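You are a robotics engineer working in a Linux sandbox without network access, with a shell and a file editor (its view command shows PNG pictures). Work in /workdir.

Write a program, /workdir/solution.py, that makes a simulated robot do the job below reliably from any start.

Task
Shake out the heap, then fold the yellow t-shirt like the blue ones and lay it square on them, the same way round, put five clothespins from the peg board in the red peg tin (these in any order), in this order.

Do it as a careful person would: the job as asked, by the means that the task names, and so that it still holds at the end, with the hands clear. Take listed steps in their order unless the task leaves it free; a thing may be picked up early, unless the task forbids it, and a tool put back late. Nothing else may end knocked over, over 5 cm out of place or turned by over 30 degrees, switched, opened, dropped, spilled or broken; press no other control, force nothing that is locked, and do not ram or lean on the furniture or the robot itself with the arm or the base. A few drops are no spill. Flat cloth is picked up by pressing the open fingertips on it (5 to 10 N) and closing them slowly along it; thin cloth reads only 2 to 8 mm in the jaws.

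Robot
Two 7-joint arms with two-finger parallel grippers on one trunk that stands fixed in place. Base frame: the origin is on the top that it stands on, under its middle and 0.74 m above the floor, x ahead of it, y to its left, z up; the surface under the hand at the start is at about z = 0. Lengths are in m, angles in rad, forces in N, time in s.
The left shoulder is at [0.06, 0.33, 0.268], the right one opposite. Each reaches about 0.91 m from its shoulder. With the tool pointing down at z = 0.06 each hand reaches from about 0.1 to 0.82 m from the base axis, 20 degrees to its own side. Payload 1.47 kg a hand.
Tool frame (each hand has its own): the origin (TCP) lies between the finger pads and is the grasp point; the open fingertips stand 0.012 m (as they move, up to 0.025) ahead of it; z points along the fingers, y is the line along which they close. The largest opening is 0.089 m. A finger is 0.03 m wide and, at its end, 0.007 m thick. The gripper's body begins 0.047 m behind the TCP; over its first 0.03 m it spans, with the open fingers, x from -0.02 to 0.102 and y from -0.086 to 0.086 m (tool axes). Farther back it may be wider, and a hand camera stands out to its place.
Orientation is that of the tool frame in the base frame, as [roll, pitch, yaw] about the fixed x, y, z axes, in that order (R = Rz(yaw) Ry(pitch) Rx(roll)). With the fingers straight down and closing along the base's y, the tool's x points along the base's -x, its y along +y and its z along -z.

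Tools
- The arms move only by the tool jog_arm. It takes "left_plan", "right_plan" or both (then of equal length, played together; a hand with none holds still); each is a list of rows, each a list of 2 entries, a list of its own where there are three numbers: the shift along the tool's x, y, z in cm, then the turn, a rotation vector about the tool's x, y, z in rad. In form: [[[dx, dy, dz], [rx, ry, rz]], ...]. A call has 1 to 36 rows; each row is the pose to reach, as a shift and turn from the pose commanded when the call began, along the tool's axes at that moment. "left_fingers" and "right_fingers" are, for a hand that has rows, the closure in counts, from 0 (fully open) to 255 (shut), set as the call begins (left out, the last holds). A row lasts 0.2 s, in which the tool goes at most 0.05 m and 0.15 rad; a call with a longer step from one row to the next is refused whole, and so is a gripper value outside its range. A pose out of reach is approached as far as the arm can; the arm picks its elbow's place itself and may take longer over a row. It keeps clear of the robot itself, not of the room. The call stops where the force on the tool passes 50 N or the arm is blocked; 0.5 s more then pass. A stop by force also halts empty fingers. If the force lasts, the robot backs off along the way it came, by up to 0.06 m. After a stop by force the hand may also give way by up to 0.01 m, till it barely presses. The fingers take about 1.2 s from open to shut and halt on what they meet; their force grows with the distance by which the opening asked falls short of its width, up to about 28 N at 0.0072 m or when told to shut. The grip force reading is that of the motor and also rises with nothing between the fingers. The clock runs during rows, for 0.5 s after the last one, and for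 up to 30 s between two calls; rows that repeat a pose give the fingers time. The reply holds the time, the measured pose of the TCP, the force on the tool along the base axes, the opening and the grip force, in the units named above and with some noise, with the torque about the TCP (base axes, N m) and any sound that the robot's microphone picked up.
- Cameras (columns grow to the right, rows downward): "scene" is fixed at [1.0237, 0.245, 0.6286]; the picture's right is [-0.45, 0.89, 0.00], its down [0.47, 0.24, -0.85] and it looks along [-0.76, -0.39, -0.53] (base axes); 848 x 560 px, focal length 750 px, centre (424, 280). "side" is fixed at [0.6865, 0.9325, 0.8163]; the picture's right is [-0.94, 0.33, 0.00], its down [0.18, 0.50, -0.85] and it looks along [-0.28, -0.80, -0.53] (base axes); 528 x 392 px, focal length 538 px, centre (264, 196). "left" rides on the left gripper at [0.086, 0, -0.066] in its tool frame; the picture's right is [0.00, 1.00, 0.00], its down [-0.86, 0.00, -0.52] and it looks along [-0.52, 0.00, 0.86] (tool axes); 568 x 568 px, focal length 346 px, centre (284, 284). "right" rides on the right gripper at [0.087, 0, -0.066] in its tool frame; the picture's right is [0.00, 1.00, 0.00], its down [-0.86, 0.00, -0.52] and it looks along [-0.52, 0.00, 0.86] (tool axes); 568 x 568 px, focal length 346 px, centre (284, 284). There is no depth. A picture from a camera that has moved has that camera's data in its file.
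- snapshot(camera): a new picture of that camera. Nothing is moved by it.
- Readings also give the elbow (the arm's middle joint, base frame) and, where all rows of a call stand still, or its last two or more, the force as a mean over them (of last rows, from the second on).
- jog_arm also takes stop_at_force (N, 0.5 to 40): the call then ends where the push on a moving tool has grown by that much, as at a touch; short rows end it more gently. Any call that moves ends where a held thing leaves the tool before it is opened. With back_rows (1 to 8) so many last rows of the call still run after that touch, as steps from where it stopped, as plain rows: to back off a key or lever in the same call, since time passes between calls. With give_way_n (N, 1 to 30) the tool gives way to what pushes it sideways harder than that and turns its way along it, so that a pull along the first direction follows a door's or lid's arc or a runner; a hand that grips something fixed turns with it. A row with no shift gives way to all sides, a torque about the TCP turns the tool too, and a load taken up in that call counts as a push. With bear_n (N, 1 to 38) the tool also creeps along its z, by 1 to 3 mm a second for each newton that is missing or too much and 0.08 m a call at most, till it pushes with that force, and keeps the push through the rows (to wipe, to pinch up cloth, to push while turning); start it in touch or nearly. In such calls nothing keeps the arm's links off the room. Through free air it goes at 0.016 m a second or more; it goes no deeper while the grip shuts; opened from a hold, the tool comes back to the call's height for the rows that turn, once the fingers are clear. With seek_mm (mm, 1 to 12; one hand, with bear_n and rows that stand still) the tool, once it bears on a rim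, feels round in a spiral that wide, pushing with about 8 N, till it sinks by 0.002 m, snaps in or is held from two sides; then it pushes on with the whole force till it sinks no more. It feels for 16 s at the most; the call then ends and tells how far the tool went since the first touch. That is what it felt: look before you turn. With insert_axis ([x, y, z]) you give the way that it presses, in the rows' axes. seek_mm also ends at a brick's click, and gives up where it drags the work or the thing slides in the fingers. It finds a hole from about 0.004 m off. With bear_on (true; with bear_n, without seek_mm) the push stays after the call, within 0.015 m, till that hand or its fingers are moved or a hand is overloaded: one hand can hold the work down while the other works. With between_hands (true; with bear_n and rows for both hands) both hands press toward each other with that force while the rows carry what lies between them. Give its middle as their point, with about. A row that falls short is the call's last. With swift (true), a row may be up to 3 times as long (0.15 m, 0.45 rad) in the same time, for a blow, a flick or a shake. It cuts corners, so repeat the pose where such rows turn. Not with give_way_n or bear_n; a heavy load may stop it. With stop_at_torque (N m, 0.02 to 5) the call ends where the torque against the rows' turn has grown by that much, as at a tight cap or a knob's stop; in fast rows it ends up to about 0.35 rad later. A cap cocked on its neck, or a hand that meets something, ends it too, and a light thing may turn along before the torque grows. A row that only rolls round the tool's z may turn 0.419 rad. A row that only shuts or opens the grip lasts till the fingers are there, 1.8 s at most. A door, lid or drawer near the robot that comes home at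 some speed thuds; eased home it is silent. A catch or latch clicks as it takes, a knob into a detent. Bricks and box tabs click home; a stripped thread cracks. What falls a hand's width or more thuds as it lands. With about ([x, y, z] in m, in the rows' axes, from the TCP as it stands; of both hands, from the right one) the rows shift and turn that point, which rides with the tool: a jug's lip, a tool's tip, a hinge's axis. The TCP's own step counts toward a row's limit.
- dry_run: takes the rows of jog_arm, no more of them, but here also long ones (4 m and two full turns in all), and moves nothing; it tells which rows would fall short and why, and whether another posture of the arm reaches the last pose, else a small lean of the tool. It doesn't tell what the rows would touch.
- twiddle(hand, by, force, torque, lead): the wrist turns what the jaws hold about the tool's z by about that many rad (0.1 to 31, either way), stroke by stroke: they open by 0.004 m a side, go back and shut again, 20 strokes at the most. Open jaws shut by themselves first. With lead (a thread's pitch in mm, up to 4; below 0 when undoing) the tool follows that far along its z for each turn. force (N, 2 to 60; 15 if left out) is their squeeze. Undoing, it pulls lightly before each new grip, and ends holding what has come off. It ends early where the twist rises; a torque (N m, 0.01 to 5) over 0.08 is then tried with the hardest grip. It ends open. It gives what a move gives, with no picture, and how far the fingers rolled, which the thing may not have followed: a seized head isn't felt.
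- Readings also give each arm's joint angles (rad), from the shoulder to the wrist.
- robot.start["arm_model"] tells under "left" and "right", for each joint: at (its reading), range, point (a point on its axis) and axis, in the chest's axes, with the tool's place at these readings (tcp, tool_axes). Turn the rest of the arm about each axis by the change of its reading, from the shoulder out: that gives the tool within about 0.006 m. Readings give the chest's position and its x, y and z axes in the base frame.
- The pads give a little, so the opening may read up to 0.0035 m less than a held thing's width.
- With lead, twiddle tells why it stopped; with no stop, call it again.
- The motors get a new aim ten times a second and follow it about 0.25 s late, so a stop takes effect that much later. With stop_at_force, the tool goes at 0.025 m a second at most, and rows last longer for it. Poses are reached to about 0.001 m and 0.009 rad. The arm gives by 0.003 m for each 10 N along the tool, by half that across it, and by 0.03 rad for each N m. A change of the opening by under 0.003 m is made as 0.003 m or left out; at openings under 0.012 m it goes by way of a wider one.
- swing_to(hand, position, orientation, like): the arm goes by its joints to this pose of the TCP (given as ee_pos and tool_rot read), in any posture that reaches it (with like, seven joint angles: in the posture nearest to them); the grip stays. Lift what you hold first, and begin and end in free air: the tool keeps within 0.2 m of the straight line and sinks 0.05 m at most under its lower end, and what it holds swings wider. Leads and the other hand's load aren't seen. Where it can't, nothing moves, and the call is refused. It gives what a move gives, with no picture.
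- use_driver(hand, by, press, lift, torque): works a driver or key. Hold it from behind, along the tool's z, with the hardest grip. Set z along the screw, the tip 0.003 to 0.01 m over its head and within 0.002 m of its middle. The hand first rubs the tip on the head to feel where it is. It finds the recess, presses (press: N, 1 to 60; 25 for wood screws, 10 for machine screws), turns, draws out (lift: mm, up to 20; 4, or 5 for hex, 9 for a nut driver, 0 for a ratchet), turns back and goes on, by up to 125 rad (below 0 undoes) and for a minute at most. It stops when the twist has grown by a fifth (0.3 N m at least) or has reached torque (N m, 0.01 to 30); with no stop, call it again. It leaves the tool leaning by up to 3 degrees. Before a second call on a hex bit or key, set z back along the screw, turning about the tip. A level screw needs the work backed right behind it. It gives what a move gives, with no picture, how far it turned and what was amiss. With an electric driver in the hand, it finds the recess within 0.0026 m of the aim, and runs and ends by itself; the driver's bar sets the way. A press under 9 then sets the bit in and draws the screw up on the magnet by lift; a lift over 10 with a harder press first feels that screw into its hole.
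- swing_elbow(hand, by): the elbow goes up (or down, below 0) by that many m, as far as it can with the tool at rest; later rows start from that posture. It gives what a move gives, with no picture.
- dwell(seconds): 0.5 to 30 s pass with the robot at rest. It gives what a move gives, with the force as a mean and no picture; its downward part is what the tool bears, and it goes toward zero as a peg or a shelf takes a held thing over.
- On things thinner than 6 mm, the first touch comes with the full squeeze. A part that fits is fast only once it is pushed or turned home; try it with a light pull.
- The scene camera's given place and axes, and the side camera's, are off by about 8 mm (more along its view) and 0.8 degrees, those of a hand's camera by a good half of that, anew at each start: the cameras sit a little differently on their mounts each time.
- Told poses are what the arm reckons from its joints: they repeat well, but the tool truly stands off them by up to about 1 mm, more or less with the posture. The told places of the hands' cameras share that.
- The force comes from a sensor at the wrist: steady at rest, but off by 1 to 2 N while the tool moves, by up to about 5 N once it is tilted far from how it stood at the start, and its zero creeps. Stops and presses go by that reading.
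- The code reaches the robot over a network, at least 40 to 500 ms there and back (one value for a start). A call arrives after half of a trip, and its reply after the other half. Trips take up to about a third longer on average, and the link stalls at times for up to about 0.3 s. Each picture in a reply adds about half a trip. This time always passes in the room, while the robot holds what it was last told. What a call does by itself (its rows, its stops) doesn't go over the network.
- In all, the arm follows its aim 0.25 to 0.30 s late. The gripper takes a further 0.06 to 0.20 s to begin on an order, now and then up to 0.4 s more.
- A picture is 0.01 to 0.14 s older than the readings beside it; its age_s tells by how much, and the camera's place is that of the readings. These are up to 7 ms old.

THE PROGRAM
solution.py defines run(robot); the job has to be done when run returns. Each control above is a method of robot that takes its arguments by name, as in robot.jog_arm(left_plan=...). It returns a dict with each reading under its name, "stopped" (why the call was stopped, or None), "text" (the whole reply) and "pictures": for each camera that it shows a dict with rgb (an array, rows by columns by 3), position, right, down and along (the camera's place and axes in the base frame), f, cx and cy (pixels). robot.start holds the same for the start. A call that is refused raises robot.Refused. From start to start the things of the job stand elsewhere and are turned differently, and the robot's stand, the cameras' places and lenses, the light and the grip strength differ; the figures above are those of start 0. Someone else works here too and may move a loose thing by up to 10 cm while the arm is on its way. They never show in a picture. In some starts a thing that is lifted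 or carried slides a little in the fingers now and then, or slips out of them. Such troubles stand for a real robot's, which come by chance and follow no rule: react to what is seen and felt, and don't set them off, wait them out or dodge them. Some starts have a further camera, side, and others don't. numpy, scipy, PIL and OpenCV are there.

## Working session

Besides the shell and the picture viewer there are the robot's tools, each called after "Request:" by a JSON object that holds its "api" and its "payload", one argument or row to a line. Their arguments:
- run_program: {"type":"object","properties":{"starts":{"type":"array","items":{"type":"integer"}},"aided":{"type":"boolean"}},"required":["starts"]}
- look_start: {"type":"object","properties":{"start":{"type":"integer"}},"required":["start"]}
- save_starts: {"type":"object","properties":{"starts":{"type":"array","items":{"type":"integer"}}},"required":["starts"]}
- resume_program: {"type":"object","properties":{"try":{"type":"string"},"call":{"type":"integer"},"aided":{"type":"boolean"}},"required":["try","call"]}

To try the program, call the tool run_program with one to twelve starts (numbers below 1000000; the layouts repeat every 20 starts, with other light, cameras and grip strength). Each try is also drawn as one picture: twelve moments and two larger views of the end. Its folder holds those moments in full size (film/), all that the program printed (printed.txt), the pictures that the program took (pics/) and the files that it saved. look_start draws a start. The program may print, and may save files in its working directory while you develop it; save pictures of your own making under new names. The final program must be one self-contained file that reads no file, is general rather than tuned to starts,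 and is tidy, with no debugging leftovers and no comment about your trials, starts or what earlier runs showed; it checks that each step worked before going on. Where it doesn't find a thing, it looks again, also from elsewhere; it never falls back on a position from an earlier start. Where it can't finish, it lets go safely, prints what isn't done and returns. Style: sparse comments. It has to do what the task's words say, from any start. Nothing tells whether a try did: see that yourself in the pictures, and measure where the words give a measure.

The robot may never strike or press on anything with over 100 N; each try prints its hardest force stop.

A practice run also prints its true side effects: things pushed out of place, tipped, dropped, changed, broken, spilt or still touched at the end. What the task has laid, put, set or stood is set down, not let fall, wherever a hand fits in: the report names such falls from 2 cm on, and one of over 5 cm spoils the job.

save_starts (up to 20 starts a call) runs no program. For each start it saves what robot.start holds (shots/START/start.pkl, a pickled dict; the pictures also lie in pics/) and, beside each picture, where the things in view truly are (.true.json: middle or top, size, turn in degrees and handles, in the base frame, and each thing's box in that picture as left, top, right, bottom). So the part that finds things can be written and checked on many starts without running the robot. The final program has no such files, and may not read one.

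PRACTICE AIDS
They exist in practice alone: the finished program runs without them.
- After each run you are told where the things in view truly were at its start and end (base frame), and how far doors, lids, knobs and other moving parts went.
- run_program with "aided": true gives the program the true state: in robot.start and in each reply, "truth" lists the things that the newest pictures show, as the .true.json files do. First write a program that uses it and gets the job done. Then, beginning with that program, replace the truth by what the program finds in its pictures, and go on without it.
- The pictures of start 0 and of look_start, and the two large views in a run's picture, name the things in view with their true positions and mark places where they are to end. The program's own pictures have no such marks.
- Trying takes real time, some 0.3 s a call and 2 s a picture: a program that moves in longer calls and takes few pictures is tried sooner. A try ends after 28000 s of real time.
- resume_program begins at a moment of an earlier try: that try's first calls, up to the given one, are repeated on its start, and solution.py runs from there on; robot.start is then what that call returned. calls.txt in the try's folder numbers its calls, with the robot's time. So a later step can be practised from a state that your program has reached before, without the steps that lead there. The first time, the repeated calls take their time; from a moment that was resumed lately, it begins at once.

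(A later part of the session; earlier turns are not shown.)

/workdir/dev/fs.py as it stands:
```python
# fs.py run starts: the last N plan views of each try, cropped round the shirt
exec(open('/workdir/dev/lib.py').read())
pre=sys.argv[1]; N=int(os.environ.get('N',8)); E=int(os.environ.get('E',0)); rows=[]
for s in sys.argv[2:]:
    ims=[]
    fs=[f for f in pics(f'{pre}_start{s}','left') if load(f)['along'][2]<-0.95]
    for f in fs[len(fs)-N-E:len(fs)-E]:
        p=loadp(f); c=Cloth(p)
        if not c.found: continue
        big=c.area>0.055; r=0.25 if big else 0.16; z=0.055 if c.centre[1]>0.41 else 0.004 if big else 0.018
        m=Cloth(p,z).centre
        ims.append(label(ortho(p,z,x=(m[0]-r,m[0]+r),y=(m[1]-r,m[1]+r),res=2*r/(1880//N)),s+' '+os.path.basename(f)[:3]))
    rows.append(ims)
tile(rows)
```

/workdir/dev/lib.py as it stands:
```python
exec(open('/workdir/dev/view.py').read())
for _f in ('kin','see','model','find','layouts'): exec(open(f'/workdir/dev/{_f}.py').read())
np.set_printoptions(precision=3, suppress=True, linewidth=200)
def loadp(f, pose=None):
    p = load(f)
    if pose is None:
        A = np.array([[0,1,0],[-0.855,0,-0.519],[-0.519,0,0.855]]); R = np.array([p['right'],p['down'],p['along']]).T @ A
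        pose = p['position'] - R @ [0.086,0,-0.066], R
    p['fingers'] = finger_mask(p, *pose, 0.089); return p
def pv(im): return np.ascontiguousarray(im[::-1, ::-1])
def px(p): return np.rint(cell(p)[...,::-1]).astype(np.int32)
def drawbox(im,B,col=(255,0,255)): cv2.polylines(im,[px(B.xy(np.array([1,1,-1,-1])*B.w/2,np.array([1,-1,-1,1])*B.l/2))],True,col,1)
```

View /workdir/tmp/a.png

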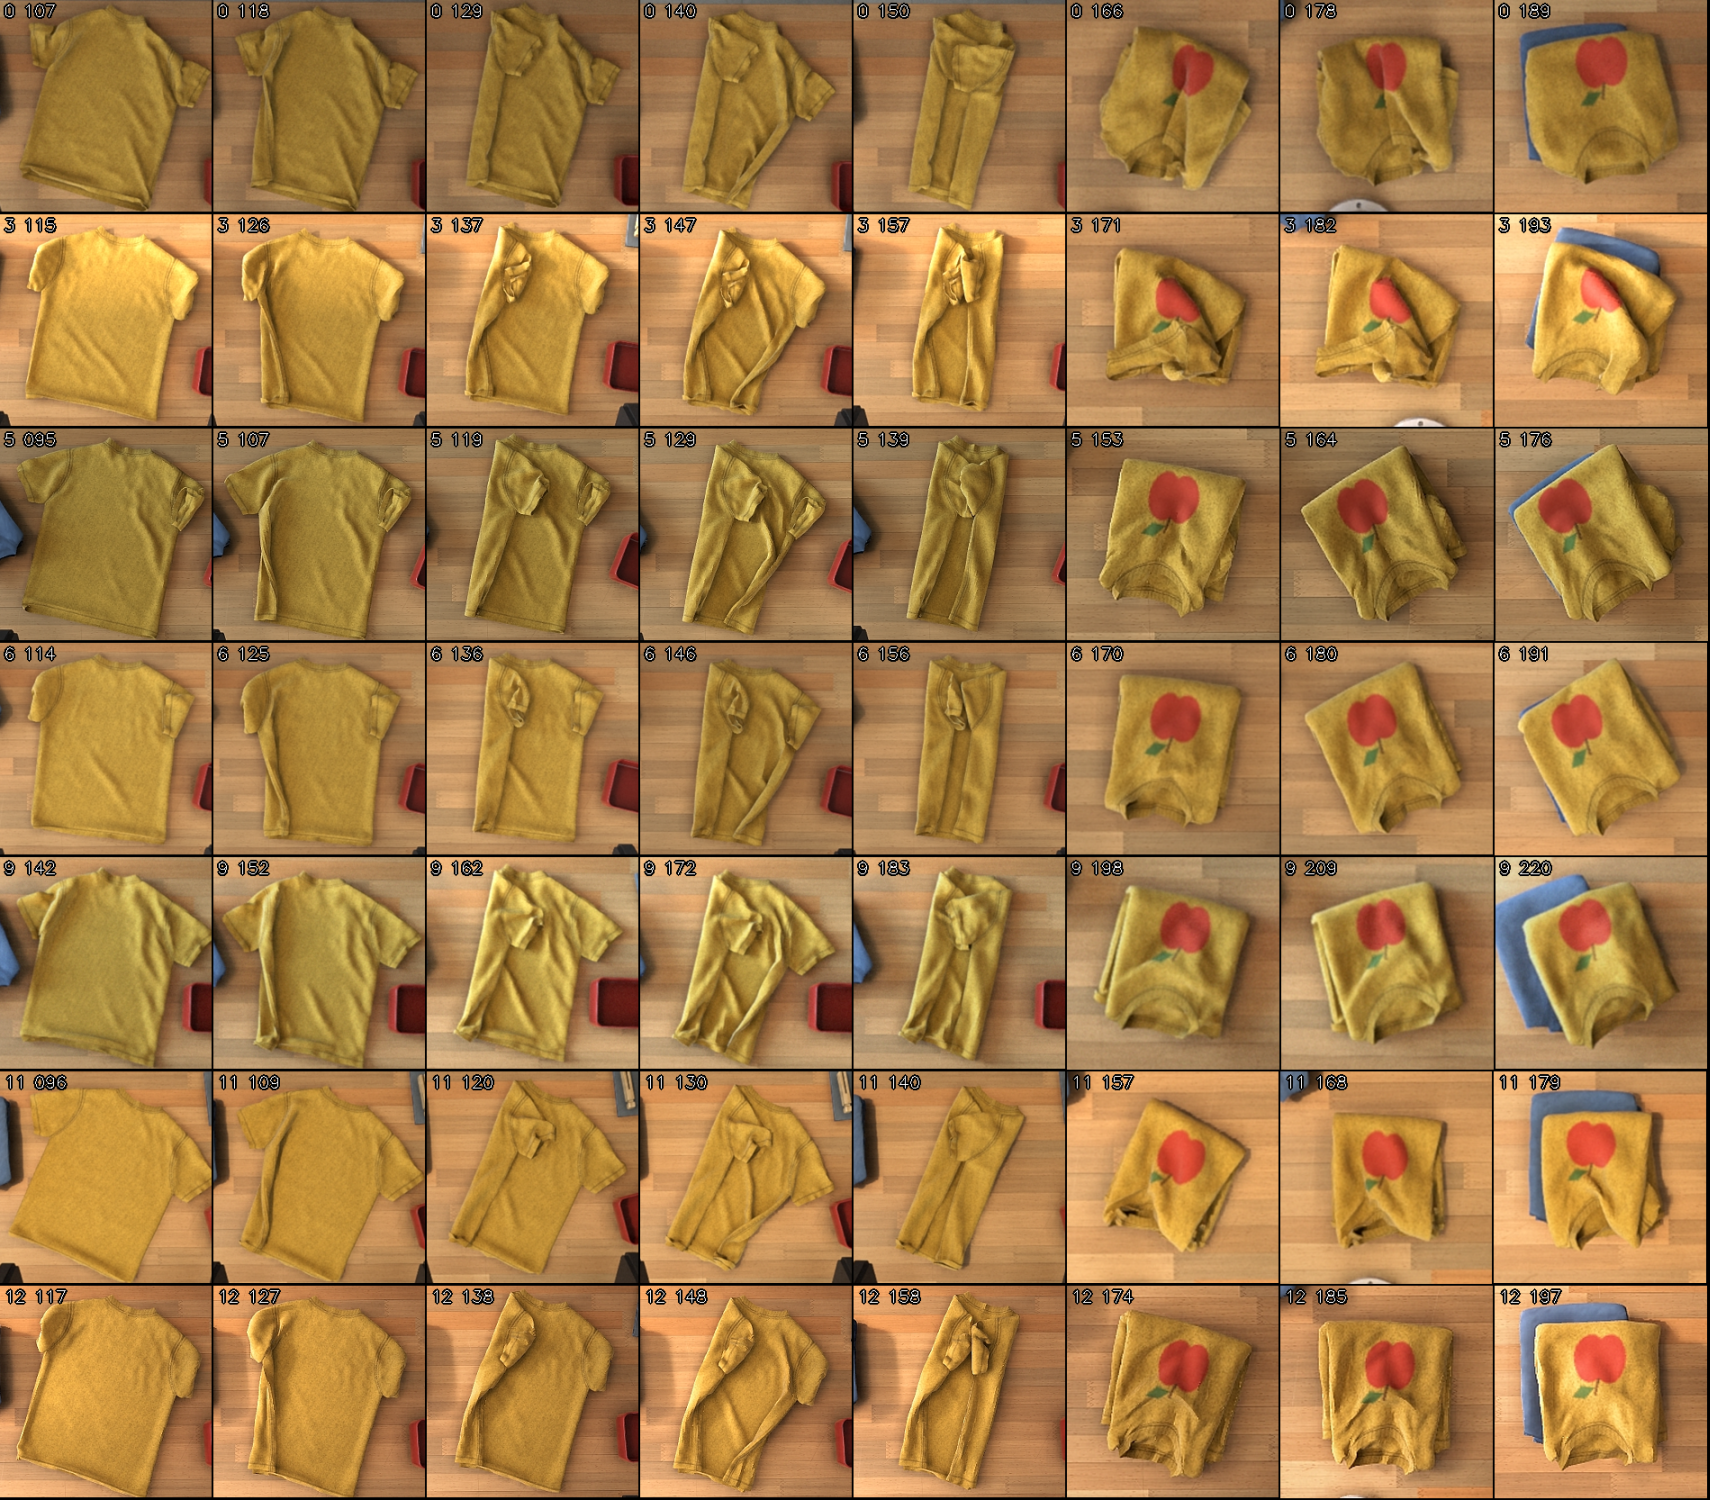

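```bash
cd /workdir/dev && for s in 0 3 11 6; do echo == $s; awk '/^strip/{f=1} /^packet/{f=0} f' ../runs/017_start$s/log.txt | cut -c1-200 | sed -E 's/ q=.*//; s/real=[0-9]+ //' | paste -sd' ' | sed -E 's/ +/ /g; s/ (\[[0-9]+\])/\n\1/g'| cut -c1-520 ; done; N=4 python3 fs.py 017 0 3 11 6
```

```text
== 0
strip [((-0.074), (0.08)), ((-0.078), (0.079)), ((-0.083), (0.082)), ((-0.085), (0.087)), ((-0.085), (0.09)), ((-0.089), (0.093)), ((-0.089), (0.092)), ((-0.09), (0.09)), ((-0.094), (0.095))] hem -0.0 TRUE c=[0.439, 0.201, 0.008] own=[[0.205, 0.216, 0.004], [0.246, 0.295, 0.008], [0.57, 0.152, 0.011], [0.565, 0.207, 0.018]] neck=[0.628, 0.141, 0.004] top=0.035 corners=[[0.632, 0.256, 0.01], [0.2
[122] jog_arm t=254.9 swift=True left_plan=6 right_plan=6 l p=[0.6133, 0.3379, 0.204] o=0.0887 F=[0.1, -0.1, -0.2] r p=[0.523, 0.0072, 0.2038] o=0.0883 F=[-0.3, -0.2, -0.1] pinch [('left', ([0.64 , 0.229]), (1.35), 0, (0.18)), ('right', ([0.594, 0.092]), (-1.8), 0, (0.89))]
[123] jog_arm t=258.6 swift=True left_plan=5 left_fingers=125 right_plan=5 right_fingers=125 l p=[0.6406, 0.2328, 0.0918] o=0.045 F=[0.0, 0.1, 0.3] r p=[0.593, 0.0901, 0.0912] o=0.0456 F=[0.0, -0.1, -0.1]
[124] jog_arm t=259.9 left_plan=2 right_plan=2 l p=[0.6401, 0.2329, 0.0427] o=0.045 F=[-0.1, -0.1, 0.3] r p=[0.5925, 0.09, 0.0413] o=0.0456 F=[0.1, -0.5, -0.2]
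[125] jog_arm t=261.5 bear_n=7.113442078647177 left_plan=3 right_plan=3 l p=[0.6397, 0.2315, 0.0327] o=0.045 F=[-0.1, -0.2, 0.2] r p=[0.5929, 0.0909, 0.0319] o=0.0456 F=[0.0, -0.4, -0.1]
[126] jog_arm t=263.0 bear_n=7.113442078647177 left_plan=3 right_plan=3 l p=[0.6406, 0.2305, 0.0283] o=0.0456 F=[-1.1, 1.1, 7.3] r p=[0.5944, 0.093, 0.0269] o=0.0459 F=[-0.7, -1.4, 5.7]
[127] jog_arm t=265.6 bear_n=7.113442078647177 left_plan=4 left_fingers=255 right_plan=4 right_fingers=255 l p=[0.6198, 0.2351, 0.0298] o=0.0025 F=[-1.2, 0.1, 9.2] r p=[0.573, 0.0996, 0.0282] o=0.0031 F=[-0.4, -0.1, 6.9]
[128] jog_arm t=270.3 left_plan=18 right_plan=18 l p=[0.2338, 0.327, 0.0493] o=0.0025 F=[-0.4, -0.6, 0.4] r p=[0.2071, 0.1739, 0.0471] o=0.0028 F=[0.4, -0.2, 0.2]
[129] jog_arm t=271.8 left_plan=1 left_fingers=168 right_plan=1 right_fingers=168 l p=[0.2343, 0.327, 0.0495] o=0.0304 F=[-0.8, -0.4, 0.1] r p=[0.2073, 0.1738, 0.0471] o=0.0301 F=[-0.1, -0.3, -0.1]
[130] jog_arm t=280.0 left_plan=36 right_plan=36 l p=[0.2343, 0.327, 0.0495] o=0.0304 F=[-0.7, -0.3, 0.1] r p=[0.179, 0.1805, 0.0452] o=0.0301 F=[-0.1, -0.8, 0.2]
[131] jog_arm t=283.2 left_plan=11 right_plan=11 l p=[0.2341, 0.327, 0.0897] o=0.0304 F=[-0.7, -0.4, -0.2] r p=[0.1724, 0.1816, 0.0847] o=0.0301 F=[0.2, 0.1, -0.1]
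[132] jog_arm t=288.1 swift=True left_plan=19 right_plan=19 l p=[0.3492, 0.3978, 0.2455] o=0.0304 F=[0.1, 0.0, 0.2] r p=[0.2845, 0.0603, 0.2444] o=0.0301 F=[0.3, -0.2, -0.3]
[133] jog_arm t=291.7 swift=True left_plan=8 left_fingers=0 right_plan=8 right_fingers=0 l p=[0.3105, 0.2299, 0.4993] o=0.0887 F=[0.8, 0.0, -0.3] r p=[0.2795, -0.2995, 0.2994] o=0.0887 F=[0.1, 0.1, -0.1]
[134] snapshot t=None camera=left
== 3
strip [((-0.085), (0.095)), ((-0.093), (0.093)), ((-0.096), (0.092)), ((-0.094), (0.088)), ((-0.1), (0.081)), ((-0.099), (0.077)), ((-0.096), (0.075)), ((-0.093), (0.07)), ((-0.089), (0.068))] hem -0. TRUE c=[0.456, 0.193, 0.008] own=[[0.242, 0.186, 0.031], [0.259, 0.252, 0.025], [0.539, 0.215, 0.023], [0.577, 0.149, 0.013]] neck=[0.65, 0.163, 0.002] top=0.038 corners=[[0.66, 0.24, 0.006], [0.25
[130] jog_arm t=242.6 swift=True left_plan=6 right_plan=6 l p=[0.6298, 0.3251, 0.2056] o=0.0888 F=[0.0, -0.4, 0.2] r p=[0.5001, -0.0, 0.2048] o=0.0888 F=[1.1, -0.2, 0.1] pinch [('left', ([0.659, 0.218]), (1.38), 0, (0.18)), ('right', ([0.568, 0.089]), (-1.76), 0, (0.83))]
[131] jog_arm t=245.2 swift=True left_plan=5 left_fingers=125 right_plan=5 right_fingers=125 l p=[0.6598, 0.2214, 0.0912] o=0.0451 F=[0.0, -0.3, -0.3] r p=[0.5666, 0.0853, 0.0909] o=0.0456 F=[0.5, -0.4, 0.0]
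[132] jog_arm t=246.6 left_plan=2 right_plan=2 l p=[0.6601, 0.2221, 0.0421] o=0.0451 F=[0.0, -0.5, -0.4] r p=[0.5667, 0.0844, 0.0412] o=0.0456 F=[0.3, -0.3, -0.2]
[133] jog_arm t=247.9 bear_n=6.852009108802557 left_plan=3 right_plan=3 l p=[0.6597, 0.2209, 0.0321] o=0.0451 F=[0.1, -0.3, -0.1] r p=[0.5666, 0.0862, 0.0323] o=0.0456 F=[0.2, -0.7, 0.4]
[134] jog_arm t=249.3 bear_n=6.852009108802557 left_plan=3 right_plan=3 l p=[0.6605, 0.2197, 0.0285] o=0.0456 F=[-1.1, 0.0, 6.1] r p=[0.5678, 0.0879, 0.0262] o=0.0459 F=[-1.2, -1.0, 4.7]
[135] jog_arm t=251.4 bear_n=6.852009108802557 left_plan=4 left_fingers=255 right_plan=4 right_fingers=255 l p=[0.6403, 0.223, 0.03] o=0.0027 F=[1.3, -0.7, 7.6] r p=[0.5475, 0.0929, 0.0274] o=0.0027 F=[0.1, -0.8, 7.1]
[136] jog_arm t=255.8 left_plan=18 right_plan=18 l p=[0.2446, 0.3002, 0.0481] o=0.0027 F=[1.2, -1.5, 0.3] r p=[0.2745, 0.1398, 0.0474] o=0.0027 F=[-0.1, 0.3, 0.8]
[137] jog_arm t=257.1 left_plan=1 left_fingers=168 right_plan=1 right_fingers=168 l p=[0.2446, 0.3002, 0.0482] o=0.0308 F=[0.3, -0.6, 0.2] r p=[0.2751, 0.1397, 0.0476] o=0.0308 F=[0.1, -0.3, -0.1]
[138] jog_arm t=258.7 left_plan=4 right_plan=4 l p=[0.2339, 0.302, 0.0863] o=0.0308 F=[0.4, -0.6, -0.6] r p=[0.239, 0.1467, 0.0848] o=0.0308 F=[0.3, -0.1, -0.3]
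[139] jog_arm t=261.1 swift=True left_plan=4 right_plan=4 l p=[0.3569, 0.3779, 0.2446] o=0.0308 F=[-0.1, -0.1, -0.1] r p=[0.356, 0.0286, 0.2454] o=0.0308 F=[0.2, -0.1, -0.2]
[140] jog_arm t=265.1 swift=True left_plan=8 left_fingers=0 right_plan=8 right_fingers=0 l p=[0.3107, 0.2075, 0.4994] o=0.0888 F=[-0.7, 1.0, 0.0] r p=[0.2786, -0.2986, 0.3013] o=0.0888 F=[0.2, -0.4, -0.2]
[141] snapshot t=None camera=left
== 11
strip [((-0.078), (0.087)), ((-0.078), (0.08)), ((-0.078), (0.081)), ((-0.081), (0.08)), ((-0.083), (0.079)), ((-0.085), (0.077)), ((-0.087), (0.077)), ((-0.089), (0.078)), ((-0.088), (0.08))] hem -0. TRUE c=[0.436, 0.205, 0.009] own=[[0.23, 0.262, 0.028], [0.243, 0.318, 0.016], [0.514, 0.132, 0.018], [0.558, 0.226, 0.022]] neck=[0.61, 0.121, 0.006] top=0.035 corners=[[0.643, 0.2, 0.009], [0.258
[115] jog_arm t=210.7 swift=True left_plan=7 right_plan=7 l p=[0.6266, 0.3014, 0.2078] o=0.0888 F=[0.2, -0.3, -0.7] r p=[0.4827, -0.009, 0.2052] o=0.0888 F=[0.0, 0.3, -0.4] pinch [('left', ([0.632, 0.191]), (1.15), 0, (0.17)), ('right', ([0.57 , 0.061]), (-1.99), 0, (1.62))]
[116] jog_arm t=214.0 swift=True left_plan=5 left_fingers=125 right_plan=5 right_fingers=125 l p=[0.6335, 0.1942, 0.091] o=0.0453 F=[0.4, -0.3, -0.2] r p=[0.5684, 0.0594, 0.0923] o=0.0453 F=[0.0, 0.2, -0.5]
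[117] jog_arm t=215.1 left_plan=2 right_plan=2 l p=[0.6337, 0.1934, 0.0412] o=0.0453 F=[0.4, -0.1, 0.2] r p=[0.5685, 0.06, 0.0424] o=0.0453 F=[0.1, 0.4, -0.3]
[118] jog_arm t=216.4 bear_n=6.631969253463404 left_plan=3 right_plan=3 l p=[0.6331, 0.193, 0.0321] o=0.0453 F=[0.4, -0.3, 0.5] r p=[0.5687, 0.0607, 0.0336] o=0.0453 F=[0.1, 0.2, -0.2]
[119] jog_arm t=217.8 bear_n=6.631969253463404 left_plan=3 right_plan=3 l p=[0.6334, 0.1916, 0.0277] o=0.0459 F=[-0.6, 0.8, 7.0] r p=[0.5698, 0.0621, 0.0275] o=0.0456 F=[-0.7, -0.4, 3.4]
[120] jog_arm t=219.1 bear_n=6.631969253463404 left_plan=3 right_plan=3 l p=[0.6334, 0.1916, 0.0277] o=0.0459 F=[-0.7, 0.8, 7.1] r p=[0.5695, 0.0631, 0.027] o=0.0456 F=[-1.7, -1.2, 6.2]
[121] jog_arm t=221.3 bear_n=6.631969253463404 left_plan=4 left_fingers=255 right_plan=4 right_fingers=255 l p=[0.6137, 0.2006, 0.0293] o=0.0045 F=[0.4, -0.6, 7.3] r p=[0.5515, 0.0724, 0.0287] o=0.0036 F=[1.7, -0.3, 6.0]
[122] jog_arm t=229.3 left_plan=36 right_plan=36 l p=[0.3253, 0.3294, 0.1121] o=0.0039 F=[-2.4, -5.8, -0.3] r p=[0.2674, 0.1941, 0.1138] o=0.0036 F=[2.8, 5.8, -0.2]
[123] jog_arm t=233.8 left_plan=19 right_plan=19 l p=[0.2649, 0.3632, 0.0541] o=0.0039 F=[-0.7, -2.4, 0.2] r p=[0.2005, 0.2216, 0.0514] o=0.0033 F=[1.0, 2.5, 0.0]
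[124] jog_arm t=235.2 left_plan=1 left_fingers=168 right_plan=1 right_fingers=168 l p=[0.2657, 0.3643, 0.0543] o=0.03 F=[0.6, 0.2, 0.2] r p=[0.1997, 0.2211, 0.0504] o=0.0303 F=[0.0, 0.2, -0.3]
[125] jog_arm t=236.7 left_plan=4 right_plan=4 l p=[0.2321, 0.3786, 0.0923] o=0.03 F=[0.4, -0.1, -0.5] r p=[0.1992, 0.2204, 0.0908] o=0.0303 F=[0.0, 0.3, -0.2]
[126] jog_arm t=242.7 swift=True left_plan=19 right_plan=19 l p=[0.3902, 0.407, 0.2446] o=0.03 F=[0.0, -0.2, -0.6] r p=[0.2545, 0.0924, 0.2457] o=0.0303 F=[-0.6, 0.8, 0.3]
[127] jog_arm t=246.2 swift=True left_plan=9 left_fingers=0 right_plan=9 right_fingers=0 l p=[0.3108, 0.2468, 0.4989] o=0.0888 F=[0.2, -1.8, -0.7] r p=[0.2803, -0.3, 0.3008] o=0.0888 F=[0.0, 0.0, -0.5]
[128] snapshot t=None camera=left
== 6
strip [((-0.072), (0.088)), ((-0.076), (0.089)), ((-0.08), (0.091)), ((-0.083), (0.091)), ((-0.086), (0.092)), ((-0.085), (0.091)), ((-0.087), (0.087)), ((-0.091), (0.088)), ((-0.092), (0.086))] hem - TRUE c=[0.465, 0.166, 0.008] own=[[0.254, 0.183, 0.007], [0.251, 0.231, 0.015], [0.541, 0.185, 0.019], [0.599, 0.128, 0.005]] neck=[0.658, 0.147, 0.006] top=0.034 corners=[[0.662, 0.235, 0.006], [0
[127] jog_arm t=272.9 swift=True left_plan=6 right_plan=6 l p=[0.6209, 0.3186, 0.2043] o=0.0888 F=[0.0, 0.0, -0.6] r p=[0.5738, -0.0241, 0.2058] o=0.0888 F=[0.2, -0.1, -0.5] pinch [('left', ([0.657, 0.213]), (1.44), 0, (0.19)), ('right', ([0.636, 0.07 ]), (-1.71), 0, (0.27))]
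[128] jog_arm t=276.5 swift=True left_plan=5 left_fingers=125 right_plan=5 right_fingers=125 l p=[0.6576, 0.2157, 0.0912] o=0.0456 F=[0.5, 0.4, -0.8] r p=[0.6376, 0.0663, 0.0922] o=0.0456 F=[0.0, 0.1, -0.4]
[129] jog_arm t=277.9 left_plan=2 right_plan=2 l p=[0.6585, 0.2162, 0.0421] o=0.0456 F=[-0.1, 0.4, -0.2] r p=[0.6384, 0.0658, 0.043] o=0.0456 F=[0.1, 0.3, 0.2]
[130] jog_arm t=279.5 bear_n=6.433995256078278 left_plan=3 right_plan=3 l p=[0.6576, 0.2145, 0.0321] o=0.0456 F=[-0.2, 0.0, -0.5] r p=[0.6379, 0.0671, 0.0335] o=0.0456 F=[0.1, 0.2, 0.1]
[131] jog_arm t=281.1 bear_n=6.433995256078278 left_plan=3 right_plan=3 l p=[0.6585, 0.214, 0.0288] o=0.0459 F=[-1.3, 1.4, 5.9] r p=[0.6389, 0.0685, 0.0285] o=0.0459 F=[-0.3, -1.1, 4.5]
[132] jog_arm t=283.8 bear_n=6.433995256078278 left_plan=4 left_fingers=255 right_plan=4 right_fingers=255 l p=[0.6365, 0.2159, 0.0305] o=0.0036 F=[-0.4, 0.3, 6.8] r p=[0.6181, 0.0718, 0.0299] o=0.0036 F=[0.9, 0.2, 5.9]
[133] jog_arm t=288.4 left_plan=18 right_plan=18 l p=[0.2496, 0.2719, 0.048] o=0.0031 F=[0.3, -0.5, 0.0] r p=[0.2241, 0.1224, 0.0498] o=0.0036 F=[0.4, 0.7, 0.2]
[134] jog_arm t=290.0 left_plan=1 left_fingers=168 right_plan=1 right_fingers=168 l p=[0.249, 0.2722, 0.048] o=0.0305 F=[0.0, 0.5, -0.4] r p=[0.224, 0.1223, 0.0498] o=0.0305 F=[0.1, 0.1, -0.1]
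[135] jog_arm t=291.8 left_plan=4 right_plan=4 l p=[0.2268, 0.2757, 0.0862] o=0.0305 F=[0.2, 0.4, -0.9] r p=[0.1872, 0.1272, 0.0877] o=0.0305 F=[0.0, 0.3, -0.1]
[136] jog_arm t=293.6 swift=True left_plan=4 right_plan=4 l p=[0.3573, 0.3555, 0.2448] o=0.0305 F=[0.5, 0.5, -0.1] r p=[0.3107, 0.0149, 0.2454] o=0.0305 F=[0.7, 0.0, -0.6]
[137] jog_arm t=297.2 swift=True left_plan=8 left_fingers=0 right_plan=8 right_fingers=0 l p=[0.3111, 0.1832, 0.4993] o=0.0888 F=[0.1, 0.6, -0.5] r p=[0.2807, -0.299, 0.3013] o=0.0888 F=[-0.1, 0.1, -0.3]
[138] snapshot t=None camera=left
```

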